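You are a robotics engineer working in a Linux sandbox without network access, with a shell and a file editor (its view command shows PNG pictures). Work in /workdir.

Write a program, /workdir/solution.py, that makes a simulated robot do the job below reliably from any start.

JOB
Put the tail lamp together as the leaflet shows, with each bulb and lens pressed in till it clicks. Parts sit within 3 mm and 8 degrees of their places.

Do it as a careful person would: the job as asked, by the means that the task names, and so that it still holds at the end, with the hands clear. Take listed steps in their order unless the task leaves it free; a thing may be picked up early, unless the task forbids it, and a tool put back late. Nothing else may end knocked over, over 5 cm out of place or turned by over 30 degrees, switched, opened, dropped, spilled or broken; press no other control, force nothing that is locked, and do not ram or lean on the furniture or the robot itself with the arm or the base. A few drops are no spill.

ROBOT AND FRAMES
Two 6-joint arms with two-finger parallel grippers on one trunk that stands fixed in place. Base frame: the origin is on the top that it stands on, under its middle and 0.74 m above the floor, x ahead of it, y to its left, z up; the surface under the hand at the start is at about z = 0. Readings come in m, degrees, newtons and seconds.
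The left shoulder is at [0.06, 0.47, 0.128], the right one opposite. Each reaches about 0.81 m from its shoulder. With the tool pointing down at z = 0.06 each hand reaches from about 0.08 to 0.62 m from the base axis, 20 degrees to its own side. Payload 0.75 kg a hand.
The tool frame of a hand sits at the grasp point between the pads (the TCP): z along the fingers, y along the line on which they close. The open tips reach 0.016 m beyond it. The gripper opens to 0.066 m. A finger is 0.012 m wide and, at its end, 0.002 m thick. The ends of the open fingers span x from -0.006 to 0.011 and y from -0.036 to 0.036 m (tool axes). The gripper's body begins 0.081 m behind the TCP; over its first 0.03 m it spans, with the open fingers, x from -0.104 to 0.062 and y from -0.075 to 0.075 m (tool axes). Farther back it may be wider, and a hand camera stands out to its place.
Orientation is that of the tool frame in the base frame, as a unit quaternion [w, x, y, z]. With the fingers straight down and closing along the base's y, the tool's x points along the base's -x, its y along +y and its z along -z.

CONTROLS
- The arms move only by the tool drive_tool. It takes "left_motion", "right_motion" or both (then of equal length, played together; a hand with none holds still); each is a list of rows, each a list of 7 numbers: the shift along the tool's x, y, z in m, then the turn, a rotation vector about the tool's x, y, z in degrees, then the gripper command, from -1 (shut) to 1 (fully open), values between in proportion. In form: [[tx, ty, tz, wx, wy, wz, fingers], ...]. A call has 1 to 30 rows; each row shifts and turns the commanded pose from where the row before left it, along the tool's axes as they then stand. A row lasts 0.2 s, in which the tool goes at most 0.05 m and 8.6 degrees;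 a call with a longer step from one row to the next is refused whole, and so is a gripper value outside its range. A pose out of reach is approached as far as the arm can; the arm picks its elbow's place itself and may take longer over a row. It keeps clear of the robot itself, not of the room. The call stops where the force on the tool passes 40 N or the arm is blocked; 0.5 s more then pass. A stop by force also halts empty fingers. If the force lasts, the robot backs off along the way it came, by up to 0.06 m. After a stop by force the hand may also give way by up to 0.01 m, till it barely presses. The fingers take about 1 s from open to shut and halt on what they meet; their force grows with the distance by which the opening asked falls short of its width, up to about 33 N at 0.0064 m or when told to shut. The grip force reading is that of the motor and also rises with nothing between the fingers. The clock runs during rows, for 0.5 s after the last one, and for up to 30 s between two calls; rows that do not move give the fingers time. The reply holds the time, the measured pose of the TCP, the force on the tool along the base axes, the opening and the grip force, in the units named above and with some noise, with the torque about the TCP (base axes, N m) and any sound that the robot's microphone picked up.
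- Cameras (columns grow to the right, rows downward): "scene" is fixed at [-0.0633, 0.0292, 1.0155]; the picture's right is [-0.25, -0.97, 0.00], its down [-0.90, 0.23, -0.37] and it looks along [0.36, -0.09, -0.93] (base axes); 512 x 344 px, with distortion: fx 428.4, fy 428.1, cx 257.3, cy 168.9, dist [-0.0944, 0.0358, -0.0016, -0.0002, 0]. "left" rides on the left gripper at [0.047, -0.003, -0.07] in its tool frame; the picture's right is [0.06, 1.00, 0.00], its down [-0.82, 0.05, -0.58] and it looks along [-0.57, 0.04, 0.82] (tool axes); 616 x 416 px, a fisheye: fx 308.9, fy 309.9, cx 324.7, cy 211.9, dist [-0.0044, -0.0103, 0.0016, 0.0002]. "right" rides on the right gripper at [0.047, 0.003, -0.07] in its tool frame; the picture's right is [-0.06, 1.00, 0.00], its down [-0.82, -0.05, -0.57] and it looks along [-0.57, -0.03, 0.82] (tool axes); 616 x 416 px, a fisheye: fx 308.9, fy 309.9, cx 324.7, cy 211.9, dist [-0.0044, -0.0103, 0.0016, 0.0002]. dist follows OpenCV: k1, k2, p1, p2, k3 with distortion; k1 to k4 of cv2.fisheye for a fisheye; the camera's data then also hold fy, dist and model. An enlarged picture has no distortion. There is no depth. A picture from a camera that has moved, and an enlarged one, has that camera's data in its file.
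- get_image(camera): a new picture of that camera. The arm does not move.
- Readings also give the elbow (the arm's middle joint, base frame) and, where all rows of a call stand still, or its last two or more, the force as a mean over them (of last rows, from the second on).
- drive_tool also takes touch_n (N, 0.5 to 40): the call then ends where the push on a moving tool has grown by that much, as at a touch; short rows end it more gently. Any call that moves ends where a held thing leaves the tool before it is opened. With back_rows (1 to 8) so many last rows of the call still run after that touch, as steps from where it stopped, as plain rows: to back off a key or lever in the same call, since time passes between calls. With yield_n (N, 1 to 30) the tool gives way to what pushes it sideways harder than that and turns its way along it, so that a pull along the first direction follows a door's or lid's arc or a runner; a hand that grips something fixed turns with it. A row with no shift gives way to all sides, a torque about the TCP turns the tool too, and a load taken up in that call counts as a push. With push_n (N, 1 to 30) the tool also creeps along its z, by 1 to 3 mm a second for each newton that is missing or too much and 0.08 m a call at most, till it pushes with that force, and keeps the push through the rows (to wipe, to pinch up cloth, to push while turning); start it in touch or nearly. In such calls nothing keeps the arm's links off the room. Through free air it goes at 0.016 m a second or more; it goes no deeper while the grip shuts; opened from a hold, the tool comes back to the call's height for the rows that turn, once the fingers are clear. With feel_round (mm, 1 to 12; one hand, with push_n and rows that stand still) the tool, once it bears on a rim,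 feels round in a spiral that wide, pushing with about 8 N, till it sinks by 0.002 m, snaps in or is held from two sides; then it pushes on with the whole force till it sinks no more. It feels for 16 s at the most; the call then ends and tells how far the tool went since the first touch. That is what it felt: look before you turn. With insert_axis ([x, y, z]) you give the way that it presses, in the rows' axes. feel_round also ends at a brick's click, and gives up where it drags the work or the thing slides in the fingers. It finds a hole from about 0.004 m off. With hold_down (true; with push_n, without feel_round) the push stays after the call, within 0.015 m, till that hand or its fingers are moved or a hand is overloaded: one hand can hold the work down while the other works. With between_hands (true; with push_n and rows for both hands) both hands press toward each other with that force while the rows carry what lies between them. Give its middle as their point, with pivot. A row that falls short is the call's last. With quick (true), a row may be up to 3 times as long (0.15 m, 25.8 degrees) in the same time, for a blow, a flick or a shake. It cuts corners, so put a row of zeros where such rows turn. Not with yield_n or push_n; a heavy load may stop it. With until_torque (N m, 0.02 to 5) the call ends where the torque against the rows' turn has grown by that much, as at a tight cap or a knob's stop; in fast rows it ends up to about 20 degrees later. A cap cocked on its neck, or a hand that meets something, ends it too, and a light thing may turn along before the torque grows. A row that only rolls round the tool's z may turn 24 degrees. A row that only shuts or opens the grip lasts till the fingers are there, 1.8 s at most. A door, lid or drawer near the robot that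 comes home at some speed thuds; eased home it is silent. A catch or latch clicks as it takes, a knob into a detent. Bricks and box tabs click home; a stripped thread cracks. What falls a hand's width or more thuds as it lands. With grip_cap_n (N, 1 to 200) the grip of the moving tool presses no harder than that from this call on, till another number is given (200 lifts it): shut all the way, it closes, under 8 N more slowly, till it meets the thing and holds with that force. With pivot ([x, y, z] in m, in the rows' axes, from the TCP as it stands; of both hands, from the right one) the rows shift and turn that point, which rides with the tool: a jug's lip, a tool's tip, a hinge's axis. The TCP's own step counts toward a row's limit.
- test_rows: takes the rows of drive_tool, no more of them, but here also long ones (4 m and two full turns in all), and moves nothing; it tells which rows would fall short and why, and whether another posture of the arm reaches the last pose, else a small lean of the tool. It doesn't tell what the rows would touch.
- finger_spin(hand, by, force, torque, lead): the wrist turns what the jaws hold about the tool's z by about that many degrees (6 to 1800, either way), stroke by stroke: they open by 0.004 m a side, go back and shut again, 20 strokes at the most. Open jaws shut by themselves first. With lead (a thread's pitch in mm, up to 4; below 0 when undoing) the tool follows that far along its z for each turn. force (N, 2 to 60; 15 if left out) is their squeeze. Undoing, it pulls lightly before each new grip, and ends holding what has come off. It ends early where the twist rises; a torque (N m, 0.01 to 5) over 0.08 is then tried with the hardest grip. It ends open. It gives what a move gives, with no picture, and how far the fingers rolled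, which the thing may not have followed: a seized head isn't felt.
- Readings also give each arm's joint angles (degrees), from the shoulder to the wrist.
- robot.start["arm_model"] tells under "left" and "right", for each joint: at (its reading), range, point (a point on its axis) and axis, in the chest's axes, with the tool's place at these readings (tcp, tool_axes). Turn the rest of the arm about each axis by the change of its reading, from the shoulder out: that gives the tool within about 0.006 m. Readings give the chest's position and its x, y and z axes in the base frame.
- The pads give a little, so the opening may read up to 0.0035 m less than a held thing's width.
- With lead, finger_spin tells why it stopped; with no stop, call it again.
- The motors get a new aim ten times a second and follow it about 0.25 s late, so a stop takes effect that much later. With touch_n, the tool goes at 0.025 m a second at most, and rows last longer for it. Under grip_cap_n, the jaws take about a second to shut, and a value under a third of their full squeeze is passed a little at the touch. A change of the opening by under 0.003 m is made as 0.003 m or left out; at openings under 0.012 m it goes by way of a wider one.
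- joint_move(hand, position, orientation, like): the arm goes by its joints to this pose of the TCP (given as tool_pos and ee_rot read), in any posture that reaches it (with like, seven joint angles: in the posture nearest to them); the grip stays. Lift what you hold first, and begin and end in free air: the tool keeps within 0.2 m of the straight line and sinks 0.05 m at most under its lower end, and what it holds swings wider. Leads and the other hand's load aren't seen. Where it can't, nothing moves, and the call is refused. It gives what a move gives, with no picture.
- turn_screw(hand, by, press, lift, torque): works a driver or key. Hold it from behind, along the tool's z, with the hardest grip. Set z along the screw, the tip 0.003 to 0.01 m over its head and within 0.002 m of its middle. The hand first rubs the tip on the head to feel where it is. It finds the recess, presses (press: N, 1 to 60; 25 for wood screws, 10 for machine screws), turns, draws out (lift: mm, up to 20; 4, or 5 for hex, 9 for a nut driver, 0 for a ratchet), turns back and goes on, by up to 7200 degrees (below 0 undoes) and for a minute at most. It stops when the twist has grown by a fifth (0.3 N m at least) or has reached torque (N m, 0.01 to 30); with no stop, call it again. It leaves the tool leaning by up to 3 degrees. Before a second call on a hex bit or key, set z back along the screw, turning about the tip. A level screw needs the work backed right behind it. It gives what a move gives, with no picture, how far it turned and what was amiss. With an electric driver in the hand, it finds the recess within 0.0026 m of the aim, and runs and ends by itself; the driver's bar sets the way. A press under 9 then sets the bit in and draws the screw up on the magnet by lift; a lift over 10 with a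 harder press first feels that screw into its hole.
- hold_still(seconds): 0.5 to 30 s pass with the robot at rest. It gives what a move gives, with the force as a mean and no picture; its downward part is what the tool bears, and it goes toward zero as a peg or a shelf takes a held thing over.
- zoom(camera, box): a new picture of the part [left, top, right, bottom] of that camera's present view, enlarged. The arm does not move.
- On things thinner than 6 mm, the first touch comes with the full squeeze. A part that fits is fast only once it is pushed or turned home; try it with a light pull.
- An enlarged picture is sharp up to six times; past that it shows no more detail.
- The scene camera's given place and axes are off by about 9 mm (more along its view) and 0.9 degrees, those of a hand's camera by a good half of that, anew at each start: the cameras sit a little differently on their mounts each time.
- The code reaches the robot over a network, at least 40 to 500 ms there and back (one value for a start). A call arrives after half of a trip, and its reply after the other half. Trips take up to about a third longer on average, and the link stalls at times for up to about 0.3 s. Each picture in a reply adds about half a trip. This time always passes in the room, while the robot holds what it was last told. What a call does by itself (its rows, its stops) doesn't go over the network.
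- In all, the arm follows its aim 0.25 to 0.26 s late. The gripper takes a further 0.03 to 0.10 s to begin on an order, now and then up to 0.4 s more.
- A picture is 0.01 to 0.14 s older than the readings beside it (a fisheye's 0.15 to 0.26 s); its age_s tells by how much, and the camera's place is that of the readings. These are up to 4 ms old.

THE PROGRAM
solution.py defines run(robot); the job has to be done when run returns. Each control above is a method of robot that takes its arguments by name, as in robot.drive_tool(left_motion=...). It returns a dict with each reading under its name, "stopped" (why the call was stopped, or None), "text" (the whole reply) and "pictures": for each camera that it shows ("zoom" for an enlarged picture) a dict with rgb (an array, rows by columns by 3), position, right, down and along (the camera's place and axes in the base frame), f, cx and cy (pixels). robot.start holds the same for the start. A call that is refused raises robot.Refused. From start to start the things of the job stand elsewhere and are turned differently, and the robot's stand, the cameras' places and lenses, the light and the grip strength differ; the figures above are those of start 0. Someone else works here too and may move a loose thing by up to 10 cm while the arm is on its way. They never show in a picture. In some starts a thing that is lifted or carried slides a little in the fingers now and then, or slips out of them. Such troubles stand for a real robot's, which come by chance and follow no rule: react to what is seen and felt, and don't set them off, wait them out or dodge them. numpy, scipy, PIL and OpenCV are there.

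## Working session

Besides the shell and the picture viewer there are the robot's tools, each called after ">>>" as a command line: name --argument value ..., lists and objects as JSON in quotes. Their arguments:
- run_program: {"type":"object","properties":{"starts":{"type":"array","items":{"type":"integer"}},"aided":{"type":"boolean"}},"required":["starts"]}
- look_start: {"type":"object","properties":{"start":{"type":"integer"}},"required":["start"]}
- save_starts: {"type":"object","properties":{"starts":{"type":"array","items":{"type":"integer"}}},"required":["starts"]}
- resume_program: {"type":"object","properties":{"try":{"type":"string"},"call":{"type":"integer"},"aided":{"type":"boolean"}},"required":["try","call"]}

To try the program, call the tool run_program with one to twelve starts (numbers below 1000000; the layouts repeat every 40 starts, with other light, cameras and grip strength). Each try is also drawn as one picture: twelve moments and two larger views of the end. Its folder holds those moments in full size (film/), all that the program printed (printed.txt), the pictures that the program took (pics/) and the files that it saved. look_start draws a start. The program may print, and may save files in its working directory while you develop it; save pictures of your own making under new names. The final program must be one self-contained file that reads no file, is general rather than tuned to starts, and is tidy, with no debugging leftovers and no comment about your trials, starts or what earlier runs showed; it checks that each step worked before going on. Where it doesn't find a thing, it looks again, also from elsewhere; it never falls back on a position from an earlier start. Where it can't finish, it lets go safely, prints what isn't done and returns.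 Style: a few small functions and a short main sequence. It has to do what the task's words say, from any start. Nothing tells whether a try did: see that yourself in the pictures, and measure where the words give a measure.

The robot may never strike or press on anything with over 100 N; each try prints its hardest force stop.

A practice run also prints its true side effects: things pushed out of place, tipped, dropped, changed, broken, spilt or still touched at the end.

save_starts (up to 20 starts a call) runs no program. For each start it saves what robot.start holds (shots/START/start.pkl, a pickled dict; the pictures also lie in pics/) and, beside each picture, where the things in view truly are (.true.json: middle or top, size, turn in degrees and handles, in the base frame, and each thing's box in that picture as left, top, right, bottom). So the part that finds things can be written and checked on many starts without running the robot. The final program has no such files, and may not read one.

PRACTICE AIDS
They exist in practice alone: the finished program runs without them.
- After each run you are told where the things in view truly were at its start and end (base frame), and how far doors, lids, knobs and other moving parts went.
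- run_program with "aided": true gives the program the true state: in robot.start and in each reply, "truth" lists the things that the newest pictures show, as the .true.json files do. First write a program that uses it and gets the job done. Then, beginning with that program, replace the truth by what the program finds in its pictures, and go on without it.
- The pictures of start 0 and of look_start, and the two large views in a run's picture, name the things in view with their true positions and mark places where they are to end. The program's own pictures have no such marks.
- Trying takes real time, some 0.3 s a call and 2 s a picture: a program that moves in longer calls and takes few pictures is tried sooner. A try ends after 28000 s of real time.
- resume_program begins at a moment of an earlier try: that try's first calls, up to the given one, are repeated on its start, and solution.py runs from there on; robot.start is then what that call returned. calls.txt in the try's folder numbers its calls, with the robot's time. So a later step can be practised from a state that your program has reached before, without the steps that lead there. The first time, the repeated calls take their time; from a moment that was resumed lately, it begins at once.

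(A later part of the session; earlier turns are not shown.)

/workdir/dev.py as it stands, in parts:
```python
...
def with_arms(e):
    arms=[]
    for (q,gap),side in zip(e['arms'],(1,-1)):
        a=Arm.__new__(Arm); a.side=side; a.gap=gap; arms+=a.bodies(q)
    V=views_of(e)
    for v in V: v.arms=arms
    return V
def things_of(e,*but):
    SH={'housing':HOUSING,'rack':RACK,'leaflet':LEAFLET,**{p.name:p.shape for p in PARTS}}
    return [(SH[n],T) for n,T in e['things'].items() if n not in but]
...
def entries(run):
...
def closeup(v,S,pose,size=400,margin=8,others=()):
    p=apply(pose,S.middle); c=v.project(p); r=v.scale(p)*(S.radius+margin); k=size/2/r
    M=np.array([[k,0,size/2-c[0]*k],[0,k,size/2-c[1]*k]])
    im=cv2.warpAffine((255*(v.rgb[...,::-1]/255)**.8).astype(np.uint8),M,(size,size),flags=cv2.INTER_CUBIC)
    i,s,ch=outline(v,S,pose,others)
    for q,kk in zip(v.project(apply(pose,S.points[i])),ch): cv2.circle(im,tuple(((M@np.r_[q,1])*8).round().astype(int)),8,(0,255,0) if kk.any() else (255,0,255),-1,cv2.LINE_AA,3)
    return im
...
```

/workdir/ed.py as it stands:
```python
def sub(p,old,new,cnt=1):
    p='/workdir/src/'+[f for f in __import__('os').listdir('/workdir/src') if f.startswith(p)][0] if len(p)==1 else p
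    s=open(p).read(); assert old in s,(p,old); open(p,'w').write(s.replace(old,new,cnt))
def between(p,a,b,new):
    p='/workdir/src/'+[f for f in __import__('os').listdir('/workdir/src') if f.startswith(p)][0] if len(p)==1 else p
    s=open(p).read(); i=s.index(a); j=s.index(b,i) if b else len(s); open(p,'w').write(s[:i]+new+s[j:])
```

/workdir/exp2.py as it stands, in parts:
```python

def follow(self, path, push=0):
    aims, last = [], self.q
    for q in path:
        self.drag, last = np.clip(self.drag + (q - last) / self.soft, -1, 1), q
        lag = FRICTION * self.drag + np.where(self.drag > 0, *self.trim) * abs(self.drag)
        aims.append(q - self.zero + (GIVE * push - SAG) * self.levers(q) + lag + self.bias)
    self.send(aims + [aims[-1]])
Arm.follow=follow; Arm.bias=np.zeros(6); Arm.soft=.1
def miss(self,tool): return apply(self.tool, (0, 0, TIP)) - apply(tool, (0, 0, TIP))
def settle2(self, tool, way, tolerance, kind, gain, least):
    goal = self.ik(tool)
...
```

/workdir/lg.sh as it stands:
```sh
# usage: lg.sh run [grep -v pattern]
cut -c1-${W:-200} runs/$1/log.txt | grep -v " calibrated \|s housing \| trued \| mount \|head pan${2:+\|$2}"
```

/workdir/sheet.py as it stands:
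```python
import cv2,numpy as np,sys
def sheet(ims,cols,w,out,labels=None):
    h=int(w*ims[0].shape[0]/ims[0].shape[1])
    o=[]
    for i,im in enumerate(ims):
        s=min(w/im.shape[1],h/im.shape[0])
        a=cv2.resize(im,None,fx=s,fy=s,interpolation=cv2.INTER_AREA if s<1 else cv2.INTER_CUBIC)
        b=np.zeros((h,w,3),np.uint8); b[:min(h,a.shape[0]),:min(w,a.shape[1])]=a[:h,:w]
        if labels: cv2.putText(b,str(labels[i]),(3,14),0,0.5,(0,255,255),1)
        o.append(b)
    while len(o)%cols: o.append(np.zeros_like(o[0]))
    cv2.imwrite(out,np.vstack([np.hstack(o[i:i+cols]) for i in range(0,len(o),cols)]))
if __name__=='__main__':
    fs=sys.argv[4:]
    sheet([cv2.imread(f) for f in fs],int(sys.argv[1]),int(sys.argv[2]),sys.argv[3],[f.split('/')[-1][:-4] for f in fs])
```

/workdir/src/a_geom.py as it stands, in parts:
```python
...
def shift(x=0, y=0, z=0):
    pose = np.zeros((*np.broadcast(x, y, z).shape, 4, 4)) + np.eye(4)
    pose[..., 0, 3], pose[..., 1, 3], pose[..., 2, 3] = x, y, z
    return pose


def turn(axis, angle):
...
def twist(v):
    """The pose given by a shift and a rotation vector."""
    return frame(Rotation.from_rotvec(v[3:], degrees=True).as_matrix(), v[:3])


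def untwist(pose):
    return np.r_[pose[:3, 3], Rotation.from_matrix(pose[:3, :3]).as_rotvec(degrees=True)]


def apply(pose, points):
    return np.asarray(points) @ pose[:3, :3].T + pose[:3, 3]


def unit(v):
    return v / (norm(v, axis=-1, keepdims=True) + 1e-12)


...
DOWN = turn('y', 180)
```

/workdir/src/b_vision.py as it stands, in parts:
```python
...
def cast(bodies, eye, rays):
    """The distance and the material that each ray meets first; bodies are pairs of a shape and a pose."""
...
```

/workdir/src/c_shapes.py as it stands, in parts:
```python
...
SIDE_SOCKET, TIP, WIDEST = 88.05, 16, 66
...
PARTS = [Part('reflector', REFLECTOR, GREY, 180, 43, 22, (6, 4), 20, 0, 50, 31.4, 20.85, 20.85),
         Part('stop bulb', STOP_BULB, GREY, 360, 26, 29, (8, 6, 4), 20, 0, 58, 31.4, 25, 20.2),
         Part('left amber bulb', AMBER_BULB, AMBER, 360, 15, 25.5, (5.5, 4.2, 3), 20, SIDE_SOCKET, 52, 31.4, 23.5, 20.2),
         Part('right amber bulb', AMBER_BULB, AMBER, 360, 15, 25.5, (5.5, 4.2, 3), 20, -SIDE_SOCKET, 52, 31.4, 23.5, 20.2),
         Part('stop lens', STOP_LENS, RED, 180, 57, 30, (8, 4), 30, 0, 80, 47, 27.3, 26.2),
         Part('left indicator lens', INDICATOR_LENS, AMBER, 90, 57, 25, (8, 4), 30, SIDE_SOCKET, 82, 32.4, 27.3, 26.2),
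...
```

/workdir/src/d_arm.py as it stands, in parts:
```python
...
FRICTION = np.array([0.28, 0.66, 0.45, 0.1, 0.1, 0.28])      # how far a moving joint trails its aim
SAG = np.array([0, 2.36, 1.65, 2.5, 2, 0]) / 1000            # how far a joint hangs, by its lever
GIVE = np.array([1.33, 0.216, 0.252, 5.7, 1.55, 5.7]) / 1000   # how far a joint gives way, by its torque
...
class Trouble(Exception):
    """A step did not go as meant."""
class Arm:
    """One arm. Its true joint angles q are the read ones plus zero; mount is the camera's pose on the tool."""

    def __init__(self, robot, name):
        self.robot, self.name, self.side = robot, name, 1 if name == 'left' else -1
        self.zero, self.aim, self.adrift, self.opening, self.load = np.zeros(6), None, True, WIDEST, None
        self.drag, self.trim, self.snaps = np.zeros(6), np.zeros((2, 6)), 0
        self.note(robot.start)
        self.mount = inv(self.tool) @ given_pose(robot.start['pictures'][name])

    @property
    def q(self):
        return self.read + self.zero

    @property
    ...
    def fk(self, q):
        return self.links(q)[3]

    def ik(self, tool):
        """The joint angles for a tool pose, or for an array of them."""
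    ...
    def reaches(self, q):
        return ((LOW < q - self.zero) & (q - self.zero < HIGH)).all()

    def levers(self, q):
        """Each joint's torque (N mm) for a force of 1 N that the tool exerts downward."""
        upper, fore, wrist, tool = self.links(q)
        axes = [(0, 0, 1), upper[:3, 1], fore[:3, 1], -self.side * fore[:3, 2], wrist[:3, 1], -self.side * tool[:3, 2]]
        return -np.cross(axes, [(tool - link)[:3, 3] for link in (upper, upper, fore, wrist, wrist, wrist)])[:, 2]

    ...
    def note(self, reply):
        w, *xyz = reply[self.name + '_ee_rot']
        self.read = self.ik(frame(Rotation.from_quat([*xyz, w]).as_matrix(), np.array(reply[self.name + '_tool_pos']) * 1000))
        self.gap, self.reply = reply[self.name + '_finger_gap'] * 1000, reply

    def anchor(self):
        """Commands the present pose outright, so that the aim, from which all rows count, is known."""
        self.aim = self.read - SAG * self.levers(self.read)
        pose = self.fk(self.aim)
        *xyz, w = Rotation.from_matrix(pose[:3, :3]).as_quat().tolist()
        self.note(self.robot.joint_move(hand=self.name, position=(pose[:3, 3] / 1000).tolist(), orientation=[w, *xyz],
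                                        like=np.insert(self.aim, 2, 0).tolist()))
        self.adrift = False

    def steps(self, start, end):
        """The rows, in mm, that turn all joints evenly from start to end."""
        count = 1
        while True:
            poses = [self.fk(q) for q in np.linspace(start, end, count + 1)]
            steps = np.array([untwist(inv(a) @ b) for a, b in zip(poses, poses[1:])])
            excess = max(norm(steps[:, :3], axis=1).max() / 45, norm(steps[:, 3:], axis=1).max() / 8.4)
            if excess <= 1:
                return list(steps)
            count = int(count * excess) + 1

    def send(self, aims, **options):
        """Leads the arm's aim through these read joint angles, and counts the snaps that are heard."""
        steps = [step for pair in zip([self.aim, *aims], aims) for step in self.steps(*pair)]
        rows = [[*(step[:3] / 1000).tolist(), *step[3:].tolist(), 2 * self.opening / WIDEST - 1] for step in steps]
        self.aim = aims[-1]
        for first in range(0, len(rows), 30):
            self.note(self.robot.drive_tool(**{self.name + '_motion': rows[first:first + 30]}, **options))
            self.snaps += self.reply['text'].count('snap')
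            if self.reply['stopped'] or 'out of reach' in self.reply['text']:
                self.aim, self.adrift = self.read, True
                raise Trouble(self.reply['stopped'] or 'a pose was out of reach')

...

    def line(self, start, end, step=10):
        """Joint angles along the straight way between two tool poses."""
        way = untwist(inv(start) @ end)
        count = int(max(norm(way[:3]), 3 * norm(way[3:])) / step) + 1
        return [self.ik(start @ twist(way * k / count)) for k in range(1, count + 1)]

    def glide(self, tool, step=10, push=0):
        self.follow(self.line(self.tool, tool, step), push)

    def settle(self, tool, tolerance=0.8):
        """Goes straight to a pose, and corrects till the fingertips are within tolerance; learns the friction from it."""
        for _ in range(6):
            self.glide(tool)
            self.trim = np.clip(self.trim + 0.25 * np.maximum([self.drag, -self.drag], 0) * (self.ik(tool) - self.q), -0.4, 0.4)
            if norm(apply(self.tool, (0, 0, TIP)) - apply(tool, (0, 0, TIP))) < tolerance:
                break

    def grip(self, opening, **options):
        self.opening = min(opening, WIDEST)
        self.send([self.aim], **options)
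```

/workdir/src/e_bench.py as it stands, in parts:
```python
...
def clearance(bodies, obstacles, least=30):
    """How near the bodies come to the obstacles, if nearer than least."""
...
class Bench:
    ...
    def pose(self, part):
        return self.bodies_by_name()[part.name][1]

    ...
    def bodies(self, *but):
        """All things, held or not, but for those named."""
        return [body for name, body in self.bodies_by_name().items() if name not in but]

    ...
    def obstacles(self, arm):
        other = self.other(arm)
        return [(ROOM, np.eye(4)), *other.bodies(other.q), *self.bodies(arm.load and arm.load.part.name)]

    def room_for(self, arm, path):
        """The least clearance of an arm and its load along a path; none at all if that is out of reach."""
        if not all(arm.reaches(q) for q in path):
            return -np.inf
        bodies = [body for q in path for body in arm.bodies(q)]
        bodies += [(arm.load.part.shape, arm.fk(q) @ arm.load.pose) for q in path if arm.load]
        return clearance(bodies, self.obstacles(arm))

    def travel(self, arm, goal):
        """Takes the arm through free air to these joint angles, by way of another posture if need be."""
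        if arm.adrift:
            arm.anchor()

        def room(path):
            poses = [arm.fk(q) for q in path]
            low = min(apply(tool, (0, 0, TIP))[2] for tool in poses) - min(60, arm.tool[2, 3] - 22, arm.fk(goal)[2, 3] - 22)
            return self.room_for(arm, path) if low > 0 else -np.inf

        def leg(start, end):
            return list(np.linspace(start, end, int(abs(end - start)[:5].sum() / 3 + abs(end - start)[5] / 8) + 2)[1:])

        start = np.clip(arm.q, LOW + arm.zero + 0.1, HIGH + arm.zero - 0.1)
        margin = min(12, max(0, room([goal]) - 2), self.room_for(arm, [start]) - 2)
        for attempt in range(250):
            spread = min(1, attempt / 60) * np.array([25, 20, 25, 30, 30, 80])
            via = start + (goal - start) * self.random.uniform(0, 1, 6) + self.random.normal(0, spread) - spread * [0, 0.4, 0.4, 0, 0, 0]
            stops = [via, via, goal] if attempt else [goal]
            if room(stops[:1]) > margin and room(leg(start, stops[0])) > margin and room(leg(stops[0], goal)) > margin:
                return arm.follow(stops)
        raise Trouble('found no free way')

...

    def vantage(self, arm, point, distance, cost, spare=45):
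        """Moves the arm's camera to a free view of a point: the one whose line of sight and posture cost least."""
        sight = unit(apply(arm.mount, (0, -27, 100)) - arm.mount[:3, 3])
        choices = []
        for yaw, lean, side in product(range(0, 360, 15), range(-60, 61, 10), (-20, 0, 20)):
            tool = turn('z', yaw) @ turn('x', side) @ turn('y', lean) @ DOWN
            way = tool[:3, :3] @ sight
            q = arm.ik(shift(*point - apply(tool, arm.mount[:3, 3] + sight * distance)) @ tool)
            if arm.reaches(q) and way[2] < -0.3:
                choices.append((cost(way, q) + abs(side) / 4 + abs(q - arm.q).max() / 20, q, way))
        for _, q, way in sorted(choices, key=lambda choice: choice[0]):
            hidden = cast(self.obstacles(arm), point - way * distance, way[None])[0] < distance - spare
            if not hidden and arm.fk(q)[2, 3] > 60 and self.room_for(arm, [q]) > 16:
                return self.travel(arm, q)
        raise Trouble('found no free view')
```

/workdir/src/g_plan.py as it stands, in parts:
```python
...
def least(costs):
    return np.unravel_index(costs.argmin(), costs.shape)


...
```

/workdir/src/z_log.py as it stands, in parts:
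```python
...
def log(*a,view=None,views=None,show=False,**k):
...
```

View /workdir/start0/pics/000_scene.png

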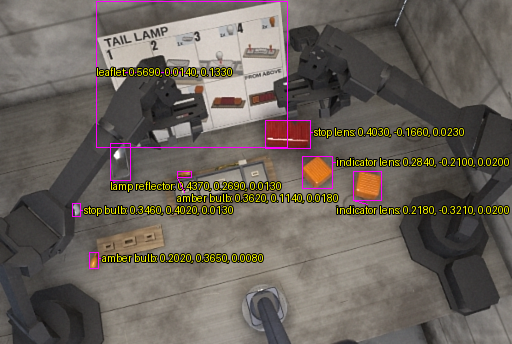

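```bash
cd /workdir && cp -r src old/src_020 && for k in "in place reflector" "in place stop bulb" "amber bulb" "in place stop lens" "indicator lens"; do echo "== $k"; grep -h "in place" runs/020_*/log.txt | grep "$k" | sed 's/.*in place [a-z ]*//; s/TRUE.*//' | tr -s ' ' | sort | awk 'NR<=6||NR%6==0' | tr '\n' '|'; echo; done; for k in reflector "stop bulb" "amber bulb" "stop lens" "indicator lens"; do echo "== examined $k"; grep -h "examined" runs/020_*/log.txt | grep "$k" | sed 's/.*examined [a-z ]*//' | awk '{print $1}' | sort | tr '\n' ' '; echo; done; for k in reflector "stop bulb" "amber bulb" "stop lens" "indicator lens"; do echo "== measured $k"; grep -h "measured" runs/020_*/log.txt | grep "$k" | sed 's/.*measured [a-z ]*//' | awk '{print $1}' | sort | awk 'NR<=10||NR%8==0' | tr '\n' ' '; echo; done
```

```text
== in place reflector
0.82 [-0.1 0.5 -0.2 -0.1 -0.3 -0.2] |0.88 [ 0.1 0. 0.3 0.3 -0.3 -0.1] |0.88 [ 0.1 0.1 -0.3 -0. 0.2 0.5] |0.89 [-0.1 0.4 -0.7 -0.6 0. -0.2] |0.9 [-0.2 -0.3 -0.5 0. -0.1 0. ] |0.9 [-0.2 0.6 -0.5 0.1 -0.2 -0.2] |
== in place stop bulb
0.62 [ 0.2 1.3 0.8 -0.4 -0. -0.1] |0.69 [ 1. 0.4 1.4 0.3 -1.1 -0.7] |0.87 [ 0.7 0.1 0.9 -0.2 -0.6 -1. ] |0.89 [ 0.9 0. 0.3 -0.4 -0.3 -1.2] |0.89 [-0.6 0.1 -0.1 0.1 1.5 0.2] |0.91 [ 0.5 0.2 -0.4 -0.3 0.8 0.1] |0.92 [ 0.4 0. -0.7 -0.2 0.3 -0.2] |0.93 [-0.7 -0.1 0. 0.1 1.8 0.3] |
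== amber bulb
0.54 [-0.4 0.1 1.4 0.3 -0.4 0.4] |0.54 [0.4 0.8 1.1 0.7 0.8 0.5] |0.9 [ 1.3 1.1 -1.3 1.4 -0.3 0.2] |0.9 [-0.2 -0.2 -0.8 -0.3 1.9 -0.8] |0.9 [-1.9 -0.3 -0.3 -0.9 0.6 -0.1] |0.91 [ 0.8 0.7 -0.6 1.6 0.1 0.5] |0.92 [ 1.4 0.2 -2. 0.2 0.2 0.2] |0.92 [-1.3 0.6 -0.5 1. -0.2 -0.1] |0.93 [ 1.4 0.7 -0.5 0.9 -0.3 -0. ] |0.93 [-0.6 -0.2 -0.8 -0.1 2.5 -0.1] |0.95 [-1. -0.1 0.5 -0.8 3.1 -0.6] |
== in place stop lens
0.8 [-0.4 0. 0. -0.2 0.1 0. ] |0.81 [-0.4 -0.3 1.4 0.1 0.4 -0.1] |0.82 [-0.4 0.1 0. 0. 0.2 0.2] |0.82 [-0.5 0.1 1.1 -0.5 0.5 0.3] |0.82 [-1.1 -0.1 0.5 -0. 1.5 0. ] |0.83 [ 0.1 0.4 1. -0.6 0.2 -0.1] |0.86 [-0.5 -0.4 1.4 -0.9 0.8 0.2] |0.88 [-0.2 0.1 1.4 -0.2 0.7 -0.2] |
== indicator lens
0.86 [ 0.1 0.6 -0.4 1. 0.3 0.1] |0.86 [-0.3 -0.1 0.5 0.4 -0.4 0.3] |0.87 [ 0. -0. -0.3 0.3 -0.1 0.3] |0.87 [ 0.2 -0.4 -0.7 0.1 0.6 -0.5] |0.87 [ 0.3 -0.2 0.8 -0.5 1.1 0. ] |0.87 [-0.7 -0.6 0. -1.1 0.1 0. ] |0.88 [ 0.4 0.3 -0.2 -0.8 0.5 0.1] |0.88 [-0.4 -0.5 0.7 -0.3 -0.3 0.1] |0.89 [-0.1 -0.1 -1.3 0.4 -0.6 -0. ] |0.9 [ 0.4 0.2 -0.6 0.6 0.2 0.3] |0.91 [ 0.3 0.1 -1. -0. 0.7 0.1] |
== examined reflector
0.37 0.38 0.38 0.39 0.39 0.4 0.4 0.4 0.4 0.41 0.41 0.44 0.44 0.45 0.45 0.45 0.45 0.45 0.46 0.47 0.47 0.49 0.5 0.5 0.5 0.5 0.51 0.51 0.51 0.51 0.52 0.52 0.52 0.52 0.52 0.52 0.52 0.53 0.53 0.53 0.53 0.53 0.53 0.54 0.54 0.54 0.54 0.54 0.55 0.55 0.55 0.55 0.55 0.55 0.55 0.55 0.55 0.56 0.56 0.56 0.56 0.56 0.56 0.56 0.56 0.56 0.56 0.56 0.56 0.56 0.57 0.57 0.57 0.57 0.58 0.58 0.58 0.58 0.58 0.59 0.6 0.6 0.6 0.6 0.6 0.6 0.61 0.61 0.61 0.61 0.62 0.62 0.62 0.62 0.63 0.63 0.67 0.67 0.67 0.67 0.92 0.94 0.96 0.96 0.96 0.97 0.97 0.97 0.97 0.97 0.97 0.97 0.97 0.97 0.98 0.98 0.98 0.98 0.98 0.98 0.98 0.98 0.98 0.99 0.99 0.99 
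== examined stop bulb
0.54 0.76 0.81 0.82 0.82 0.84 0.85 0.85 0.85 0.85 0.86 0.86 0.87 0.87 0.87 0.87 0.87 0.87 0.88 0.88 0.88 0.88 0.89 0.89 0.89 0.89 0.89 0.9 0.9 0.91 
== examined amber bulb
0.52 0.53 0.57 0.65 0.73 0.84 0.88 0.89 0.9 0.9 0.9 0.9 0.91 0.91 0.92 0.92 0.92 0.92 0.92 0.92 0.93 0.93 0.93 0.93 0.93 0.93 0.94 0.94 0.94 0.94 0.94 0.94 0.94 0.94 0.94 0.94 0.94 0.94 0.94 0.94 0.95 0.95 0.95 0.95 0.95 0.95 0.95 0.95 0.95 0.95 0.95 0.95 0.95 0.96 0.96 0.96 0.96 0.96 0.96 0.96 0.96 0.97 0.97 0.97 0.97 0.97 
== examined stop lens
0.92 0.92 0.93 0.93 0.93 0.93 0.93 0.93 0.93 0.93 0.94 0.94 0.94 0.94 0.94 0.94 0.94 0.94 0.94 0.94 0.95 0.95 0.95 
== examined indicator lens
0.56 0.57 0.63 0.71 0.92 0.94 0.94 0.94 0.94 0.95 0.95 0.95 0.95 0.95 0.95 0.95 0.95 0.95 0.95 0.96 0.96 0.96 0.96 0.96 0.96 0.96 0.96 0.96 0.96 0.96 0.96 0.96 0.96 0.96 0.96 0.96 0.96 0.96 0.96 0.97 0.97 0.97 0.97 0.97 0.97 0.97 0.97 0.97 
== measured reflector
  0.87 0.87 0.88 0.88 0.89 0.89 0.89 0.9 0.9 0.91 0.92 0.94 0.96 
== measured stop bulb
0.73 0.74 0.76 0.77 0.77 0.78 0.78 0.78 0.79 0.79 0.81 0.83 0.85 0.87 0.93 
== measured amber bulb
 0.7 0.71 0.71 0.72 0.74 0.75 0.75 0.77 0.78 0.79 0.81 0.82 0.82 0.83 0.84 0.84 0.85 0.85 0.86 0.87 0.87 0.88 0.89 0.9 0.92 
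== measured stop lens
0.76 0.77 0.77 0.78 0.79 0.8 0.81 0.81 0.81 0.83 0.84 0.86 0.86 0.87 0.87 0.88 0.88 0.88 0.89 0.89 0.9 
== measured indicator lens
0.81 0.82 0.82 0.83 0.83 0.83 0.83 0.84 0.84 0.84 0.85 0.86 0.87 0.88 0.88 0.89 0.89 0.9 0.91 0.91 0.92 0.93 0.93 
```

```bash
cd /workdir && W=150 sh lg.sh 020_start4 "spot\|examined\|fixture" | sed 's/TRUE.*//' | tr -s ' ' | head -70; ls -la --time-style=full-iso runs/020_start4 | head -12
```

```text
43 93s scanned
71 169s surveyed
74 174s plan reflector left True 2.45 5 5 [216.1 -20.2 20.9]
77 179s pregrasp reflector 0.97 0.97 [-0.1 -0.2 -0. -0.1 -0.3 0. ]
82 186s gripped reflector 42.2 18.7 [ 0.1 0.5 0.3 0. -0. 0.1]
85 194s measured reflector 0.92 [ 0.1 1.1 0.2 -0.1 0.1 -0. ] [ -0.9 0.4 51.2 -0.2 0.8 -179.8] 
89 198s measured reflector 0.9 [-0. -0.3 -0.1 0.3 -0.1 0. ] [ 0.7 -0.3 49.4 -0.1 1.1 179.6] 
96 206s measured reflector 0.95 [ 0. -0. 0.2 -0.3 -0.3 -0. ] [ 0.1 -0.3 34.8 0.4 -0.2 179.8] 
97 208s lowered [0.5, -1.8, 3.3] [ 0.3 -0.1 -0.3]
98 208s measured reflector 0.96 [-0.1 0.4 -0.1 0.2 0.1 0. ] [ 0.4 -0.5 20.4 0.2 -0.1 -180. ] 
101 212s in place reflector 0.91 [-0. 0.6 -0.7 -0.1 0.3 0.2] 
106 218s plan stop bulb left False 29.67 0 0 [306.5 261.5 13.5]
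109 230s pregrasp stop bulb 0.88 0.81 [-0.6 1. 0.3 0.1 -0.1 -0.2]
119 244s gripped stop bulb 24.7 18.2 [ 0.4 0.7 0.3 -0.3 -0. -0.2]
131 267s plan stop bulb left False 26.39 0 0 [285. 232.9 13.5]
134 278s pregrasp stop bulb 0.88 0.85 [ 0.5 0.1 -0.7 -0.3 -0.2 -0.2]
142 289s gripped stop bulb 24.3 18.6 [-0.6 0.1 0.4 0. 0.1 -0.2]
155 313s plan stop bulb right True 18.8 45 45 [216.1 -20.2 25. ]
159 326s pregrasp stop bulb 0.85 0.71 [-1. -0.5 1.8 -0.5 -0.4 -0.5]
166 336s gripped stop bulb 24.7 19.3 [-0.8 0.2 -0.3 -0. -0.2 0. ]
171 348s measured stop bulb 0.87 [ 0.6 0.8 1.6 -1.6 -0.7 -1. ] [ 0.1 0.4 58.9 -1.9 -0.8 -1.5] 
176 352s measured stop bulb 0.87 [-0.7 -0.1 0. 0.2 1. -1. ] [-0.4 0.2 57.3 0.3 0.9 -0.9] 
183 360s measured stop bulb 0.91 [ 0.1 0.6 -0.2 1. -0.1 0.2] [ 0. 0.9 35. 1. -0.3 0.3] 
184 362s lowered [0.0, 2.3, -1.2] [-0.4 -0.6 -3.5]
186 362s measured stop bulb 0.87 [ 0.4 1.3 0.2 2.2 -0.1 0.1] [-0. 0.7 21.7 1.9 -0.8 0.7] 
191 373s in place stop bulb 0.92 [-0.6 -0.2 0.3 0.3 1.6 0. ] 
198 383s press 4 [0.6, -0.3, 8.5] [ 0.2 1.2 -0.5] 0
199 384s told drive_tool ['heard: snap']
199 384s press 8 [1.3, 3.8, 11.6] [0.6 1. 0.8] 1
202 387s in place stop bulb 0.93 [-0.7 -0.1 0. 0.1 1.8 0.3] 
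208 398s plan left amber bulb left False 28.71 0 0 [273.9 334.8 8. ]
211 407s pregrasp left amber bulb 0.97 0.92 [-0.2 -0. -0.2 0. 0.1 0.1]
217 415s gripped left amber bulb 14.1 18.2 [-0.2 0. 0.5 0. 0. -0.1]
228 436s plan left amber bulb left True 19.04 30 60 [215. 67.8 23.5]
231 444s pregrasp left amber bulb 0.8 0.88 [ 0.1 -0.3 0.8 -0.3 0.2 -0.4]
238 453s gripped left amber bulb 14.1 17.1 [-0.4 -0.7 0.2 0.2 -0.1 0. ]
243 466s measured left amber bulb 0.79 [-0.7 -1.5 0.8 -0.7 0.1 -4.3] [ 1.2 85.2 57.1 -1.6 -0.1 -4.4] 
248 470s measured left amber bulb 0.81 [0.1 0.2 0.2 1.4 0. 3.1] [-0.6 88.2 53.1 1.2 -0. 2.9] 
256 479s measured left amber bulb 0.71 [-0.1 0.5 -0.3 2.9 1.2 4.1] [-1. 87.7 36.3 2.6 1. 3.7] 
264 487s measured left amber bulb 0.75 [ 0.1 -0.2 0.2 -2.2 -0.5 -1.4] [ 1.8 86.7 37.2 -2.6 -0.8 -1.3] 
269 491s measured left amber bulb 0.81 [ 0.3 -0.1 -0.3 -1.9 -1.5 -0.3] [ 0.8 87.7 35.2 -1.9 -1.7 -0.2] 
270 493s lowered [0.0, -0.8, 3.6] [ 0. -0.5 -0.2]
272 493s measured left amber bulb 0.79 [ 2.1 -1.8 1. 1.3 -1.7 -2.7] [ 2.1 85.8 24.4 1.4 -2.5 -3.3] 
281 503s measured left amber bulb 0.81 [-2.1 2.7 -0.7 2.3 2.6 5.8] [-2.6 91. 34.6 2.3 2.3 5.2] 
285 506s measured left amber bulb 0.83 [-0. 0.5 0.2 0.5 0.2 -0.5] [ 0.2 88.8 35.6 0.4 0.1 -0.9] 
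286 508s lowered [-2.6, 3.6, 2.1] [-0.3 0.6 -1.8]
288 508s measured left amber bulb 0.82 [ 0.9 -1.7 0.3 -2.3 -1.5 -2.5] [ 0.7 86.9 22.1 -2.1 -1.8 -2.8] 
293 523s in place left amber bulb 0.94 [ 1.7 0.3 -1. 0.7 -0.6 0.3] 
297 528s press 4 [2.2, -4.3, 7.1] [ 0.4 -1.1 0.7] 0
298 530s press 8 [-0.1, -1.2, 8.9] [ 0.2 -1. 0.9] 0
299 531s told drive_tool ['heard: snap']
299 531s press 12 [-0.6, 0.9, 13.4] [ 0.8 -0.6 1. ] 1
302 534s in place left amber bulb 0.9 [ 1.3 1.1 -1.3 1.4 -0.3 0.2] 
307 542s plan right amber bulb right True 23.33 40 50 [ 217.2 -108.3 23.5]
311 557s pregrasp right amber bulb 0.95 0.9 [ 0.2 -0.8 2.3 -0.2 -0.1 -0.1]
320 569s gripped right amber bulb 14.1 16.7 [-0.4 -0.6 0.7 -0.1 0.1 -0.2]
325 582s measured right amber bulb 0.83 [-1.4 0.8 0.1 2. 0. -1.8] [ 1.6 -87.2 54.7 -0.2 1.6 178.1] 
333 590s measured right amber bulb 0.87 [ 0.2 -0.4 0.7 0.2 -0.8 -1.6] [ -0.3 -86.7 52.7 1.3 0.2 178.5] 
340 597s measured right amber bulb 0.84 [-0.2 -0.5 -0.3 -1.7 1.1 0.1] [ -0.1 -87.6 35.3 1.9 2.7 -179.6] 
341 600s lowered [-1.0, -0.4, -0.6] [-1.1 0.1 -2.1]
343 600s measured right amber bulb 0.8 [ 2.5 1.2 0.1 -0.4 -1.7 1.6] [ -3.5 -89.2 21.4 -2.1 0.4 -177.9] 
352 609s measured right amber bulb 0.82 [-2.1 -0.4 -0.2 0.6 0.6 3.1] [ 4.4 -87.3 36.4 1.4 -0.3 -177. ] 
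360 616s measured right amber bulb 0.84 [-0.5 -0.9 0.2 -0.1 0.5 -2.7] [ 0.3 -86.6 35.8 -0.5 -0.4 177.1] 
368 624s measured right amber bulb 0.87 [-0.2 0. 0.2 -0.1 0.7 -0.3] [ 0.7 -87.8 36. -1.6 -0.3 179.8] 
369 627s lowered [-3.8, -2.5, 1.0] [-0.6 -0.1 -1.8]
371 627s measured right amber bulb 0.78 [ 3.7 1. -0.5 -0.4 -4.1 -0.4] [ -4.2 -89.3 21.1 -5.5 0.5 -179.5] 
380 636s measured right amber bulb 0.87 [-3.5 -1.2 0.4 0.1 3.6 0.5] [ 5. -86.4 36.8 6. 0.4 -179.3] 
388 644s measured right amber bulb 0.86 [-0.3 -0.1 0.5 0.1 -0.2 -0. ] [ 1.9 -87.1 37.8 -0.2 -0.6 179.9] 
392 647s measured right amber bulb 0.85 [ 0.2 0. 0. -0.2 0.5 0.8] [ 0.8 -88.4 35.6 1.2 0.4 -179. ] 
393 649s lowered [-1.4, -2.7, 4.5] [-0.7 0.2 -0.8]
total 2812
drwxr-xr-x  4 agent agent    4096 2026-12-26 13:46:10.286401622 +0000 .
drwxr-xr-x 76 agent agent    4096 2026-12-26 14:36:12.494545147 +0000 ..
-rw-r--r--  1 agent agent   12033 1970-01-01 00:00:00.000000000 +0000 calls.txt
drwxr-xr-x  2 agent agent    4096 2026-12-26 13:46:10.230401620 +0000 film
-rw-r--r--  1 agent agent 1426498 1970-01-01 00:00:00.000000000 +0000 film.png
-rw-r--r--  1 agent agent 1314600 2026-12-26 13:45:34.730399923 +0000 log.pkl
-rw-r--r--  1 agent agent   22527 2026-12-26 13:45:32.514399817 +0000 log.txt
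drwxr-xr-x  2 agent agent   12288 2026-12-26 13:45:32.344115360 +0000 pics
-rw-r--r--  1 agent agent       0 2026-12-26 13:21:32.009750038 +0000 printed.txt
-rw-r--r--  1 agent agent   63251 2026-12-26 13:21:31.521135310 +0000 solution.py
```

```bash
cd /workdir && cat > t38.py <<'E'
import os; os.environ['PARTS']='a b c d e f g h'
from dev import *
run=sys.argv[1]; want=sys.argv[2:]
ims=[]
for e in entries(run):
    if e['line'].split()[0] in want and e.get('views') and e['tag'][0] in('measured','in place','examined','pregrasp'):
        S=[p for p in PARTS if p.name==e['tag'][1]][0].shape
        print(e['line'])
        for v in with_arms(e): ims.append(closeup(v,S,e['pose'],380,14,v.arms+things_of(e,e['tag'][1])))
while len(ims)%4: ims.append(0*ims[0])
cv2.imwrite('v/a.png',np.vstack([np.hstack(ims[i:i+4]) for i in range(0,len(ims),4)]))
E
python3 t38.py 020_start4 340 343 368 371
```

```text
340 597s measured right amber bulb 0.84 [-0.2 -0.5 -0.3 -1.7  1.1  0.1] [  -0.1  -87.6   35.3    1.9    2.7 -179.6] TRUE [ 216. -108.   54.] -88.0 2 [0.035, 0.074]
343 600s measured right amber bulb 0.8 [ 2.5  1.2  0.1 -0.4 -1.7  1.6] [  -3.5  -89.2   21.4   -2.1    0.4 -177.9] TRUE [ 215. -108.   40.] -87.0 0 [0.021, 0.059]
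368 624s measured right amber bulb 0.87 [-0.2  0.   0.2 -0.1  0.7 -0.3] [  0.7 -87.8  36.   -1.6  -0.3 179.8] TRUE [ 216. -108.   55.] -90.0 0 [0.036, 0.074]
371 627s measured right amber bulb 0.78 [ 3.7  1.  -0.5 -0.4 -4.1 -0.4] [  -4.2  -89.3   21.1   -5.5    0.5 -179.5] TRUE [ 215. -108.   40.] -89.0 0 [0.021, 0.059]
```

View /workdir/v/a.png

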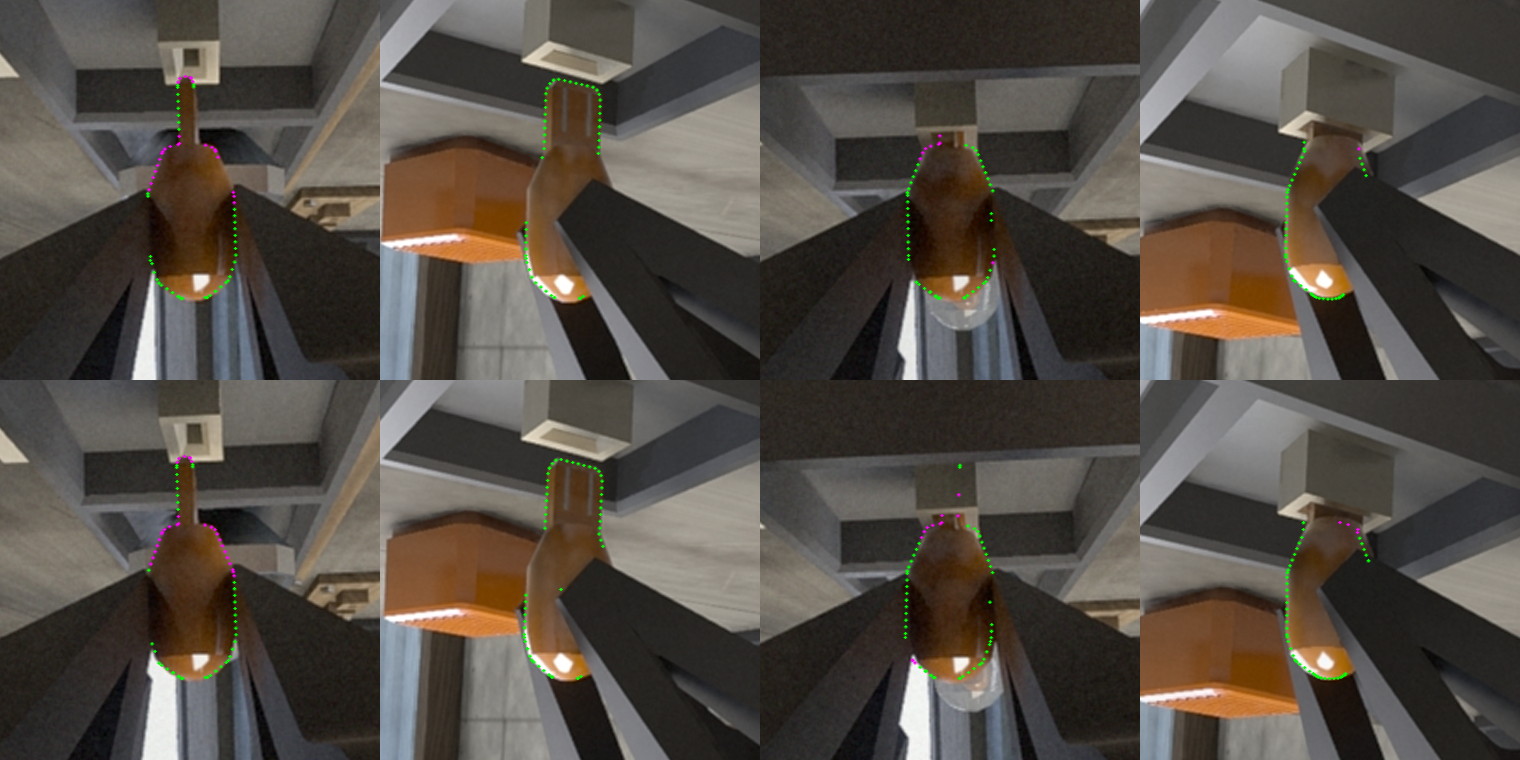

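```bash
cd /workdir && python3 - <<'E'
from ed import *
sub('d',"""    \"\"\"One arm. Its true joint angles q are the read ones plus zero; mount is the camera's pose on the tool.\"\"\"
""","""    \"\"\"One arm. Its true joint angles q are the read ones plus zero; mount is the camera's pose on the tool.

    To bring the read angles to goal, the motors are given an aim that makes up for sag, for the drag of friction,
    and for the bias that is left over.
    \"\"\"
""")
sub('d',"""        self.zero, self.aim, self.adrift, self.opening, self.load = np.zeros(6), None, True, WIDEST, None
        self.drag, self.trim, self.snaps = np.zeros(6), np.zeros((2, 6)), 0
        self.note(robot.start)
""","""        self.zero, self.drag, self.bias = np.zeros((3, 6))
        self.opening, self.load, self.snaps, self.blocked = WIDEST, None, 0, []
        self.note(robot.start)
        self.goal, self.aim, self.adrift = self.read, self.read, True
""")
sub('d',"self.aim = self.read - SAG * self.levers(self.read)","self.goal, self.aim = self.read, self.read - SAG * self.levers(self.read)")
sub('d',"""        count = 1
        while True:""","""        count, pace = 1, 25 if self.load else 45
        while True:""")
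sub('d',"axis=1).max() / 45,","axis=1).max() / pace,")
sub('d',"""                self.aim, self.adrift = self.read, True
""","""                self.goal, self.aim, self.adrift, self.bias = self.read, self.read, True, 0
                self.blocked.append(self.read)
""")
between('d',"    def follow(","    def line(",'''    def follow(self, path, push=0):
        """Moves through these joint angles and comes to rest, pushing down by so many N."""
        aims = []
        for q in path:
            self.drag, self.goal = np.clip(self.drag + (q - self.zero - self.goal) / 0.1, -1, 1), q - self.zero
            aims.append(self.goal + (GIVE * push - SAG) * self.levers(q) + FRICTION * self.drag + self.bias)
        self.send(aims + aims[-1:])
        log('moved', self.name, push, goal=self.goal, read=self.read, aim=self.aim, drag=self.drag, bias=self.bias, force=self.reply[self.name + '_force'])

''')
between('d',"    def line(","    def grip(",'''    def glide(self, tool, step=10, push=0):
        """Moves straight to a pose."""
        start = self.fk(self.goal + self.zero)
        way = untwist(inv(start) @ tool)
        count = int(max(norm(way[:3]), 3 * norm(way[3:])) / step) + 1
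        self.follow([self.ik(start @ twist(way * k / count)) for k in range(1, count + 1)], push)

    def settle(self, tool, tolerance=0.8, run_up=(0, 0, 8), tries=4):
        """Comes to a pose with a run-up in which every joint moves, and again till the fingertips are within tolerance."""
        goal = self.ik(tool)
        back = self.ik(shift(*run_up) @ tool) - goal
        wiggle = np.copysign(np.maximum(0.5 - abs(back), 0), back)
        for attempt in range(tries):
            self.bias = self.bias + (0.55 * (goal - self.q) if attempt else 0)
            self.follow([goal + back * k + wiggle * k * k for k in (1, 0.6, 0.3, 0.1, 0)])
            if norm(((self.tool - tool) @ (0, 0, TIP, 1))[:3] * (1, 1, 0.35)) < tolerance:
                break

''')
sub('e',"""        if arm.adrift:
            arm.anchor()
""","""        if arm.adrift:
            arm.anchor()
        arm.bias = 0
""")
between('e',"    def vantage(",None,'''    def vantage(self, arm, point, distance, cost, spare=45, others=()):
        """Moves the arm's camera to a free view of a point: the one whose line of sight and posture cost least."""
        sight = unit(apply(arm.mount, (0, -27, 100)) - arm.mount[:3, 3])
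        choices = []
        for yaw, lean, side, farther in product(range(0, 360, 15), range(-60, 61, 10), (-20, 0, 20), (1, 1.3, 1.7)):
            tool = turn('z', yaw) @ turn('x', side) @ turn('y', lean) @ DOWN
            way = tool[:3, :3] @ sight
            q = arm.ik(shift(*point - apply(tool, arm.mount[:3, 3] + sight * distance * farther)) @ tool)
            if arm.reaches(q) and way[2] < -0.3:
                choices.append((cost(way, q) + abs(side) / 4 + abs(q - arm.q).max() / 20 + 40 * farther + arm.dread(q), q))
        for _, q in sorted(choices, key=lambda choice: choice[0]):
            eye = (arm.fk(q) @ arm.mount)[:3, 3]
            hidden = cast(self.obstacles(arm), eye, unit(point - eye)[None])[0] < norm(point - eye) - spare
            if not hidden and arm.fk(q)[2, 3] > 60 and self.room_for(arm, [q]) > 16 and clearance(arm.bodies(q), others) > 8:
                return self.travel(arm, q)
        raise Trouble('found no free view')
''')
sub('d',"""    def levers(self, q):""","""    def dread(self, q):
        \"\"\"What it costs that joint angles are near those at which the arm was once stopped.\"\"\"
        return sum(30 * np.exp(-norm((q - self.zero - stop)[..., :5], axis=-1) / 12) for stop in self.blocked)

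    def levers(self, q):""")
E
grep -n "would meet" -B3 -A3 runs/020_start3/log.txt | cut -c1-260 | head -30
```

```text
96-193 366s examined left amber bulb 0.94 [119.9 316.8   7.1] [0. 1. 0.] TRUE [117. 315.   8.] -167.0 90 [0.0, 0.015]
97-193 366s plan left amber bulb left True 20.25 25 65 [268.5  69.9  23.5]
98-196 372s pregrasp left amber bulb 0.96 0.92 [ 0.6  0.2  0.6  0.1  0.  -0.3]
99:199 377s told drive_tool ["left hand out of reach, approached as far as the arm can: row 2 (row 2: the arm would meet the robot's body; short by 0.008 m and 0.0 degrees)"]
100-199 377s TROUBLE left amber bulb a pose was out of reach
101-205 383s spot left amber bulb [(0.89, 0), (0.71, 12), (0.28, 86)]
102-208 387s examined left amber bulb 0.93 [119.9 317.8   6.6] [-0.  1.  0.] TRUE [117. 315.   8.] -167.0 90 [0.0, 0.015]
103-208 387s plan left amber bulb left True 20.75 29 60 [268.5  69.9  23.5]
104-211 394s pregrasp left amber bulb 0.96 0.92 [-0.   0.9  0.9  0.3 -0.2  0.1]
105:214 398s told drive_tool ["left hand out of reach, approached as far as the arm can: row 2 (row 2: the arm would meet the robot's body; short by 0.006 m and 0.0 degrees)"]
106-214 398s TROUBLE left amber bulb a pose was out of reach
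107-220 405s spot left amber bulb [(0.89, 0), (0.71, 12), (0.27, 86)]
108-223 408s examined left amber bulb 0.92 [120.1 317.9   6.7] [-0.  1.  0.] TRUE [117. 315.   8.] -167.0 90 [0.0, 0.015]
109-223 408s plan left amber bulb left True 20.76 30 60 [268.5  69.9  23.5]
110-226 415s pregrasp left amber bulb 0.96 0.93 [-0.3  0.7  0.5  0.2 -0.2  0.3]
111:229 419s told drive_tool ["left hand out of reach, approached as far as the arm can: row 2 (row 2: the arm would meet the robot's body; short by 0.006 m and 0.0 degrees)"]
112-229 419s TROUBLE left amber bulb a pose was out of reach
113-235 426s spot left amber bulb [(0.92, 0), (0.28, 87), (0.26, 48)]
114-238 429s examined left amber bulb 0.93 [120.2 317.6   6.8] [-0.  1.  0.] TRUE [117. 315.   8.] -167.0 90 [0.0, 0.015]
115-238 429s plan left amber bulb left True 20.74 30 60 [268.5  69.9  23.5]
116-241 436s pregrasp left amber bulb 0.97 0.92 [ 0.1  0.5  0.1 -0.  -0.   0.1]
117:244 441s told drive_tool ["left hand out of reach, approached as far as the arm can: row 2 (row 2: the arm would meet the robot's body; short by 0.004 m and 0.0 degrees)"]
118-244 441s TROUBLE left amber bulb a pose was out of reach
119-250 447s spot left amber bulb [(0.89, 1), (0.72, 12), (0.27, 85)]
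120-253 451s examined left amber bulb 0.92 [119.9 318.1   6.6] [-0.  1.  0.] TRUE [117. 315.   8.] -167.0 90 [0.0, 0.015]
121-253 451s plan left amber bulb left True 20.71 29 60 [268.5  69.9  23.5]
122-256 457s pregrasp left amber bulb 0.96 0.92 [-0.3  0.9  0.3  0.4 -0.2  0.1]
123:261 464s told drive_tool ["left hand out of reach, approached as far as the arm can: row 1 (row 1: the arm would meet the robot's body; short by 0.004 m and 1.0 degrees)"]
124-261 464s TROUBLE left amber bulb a pose was out of reach
125-267 470s spot left amber bulb [(0.88, 2), (0.28, 87), (0.25, 48)]
```

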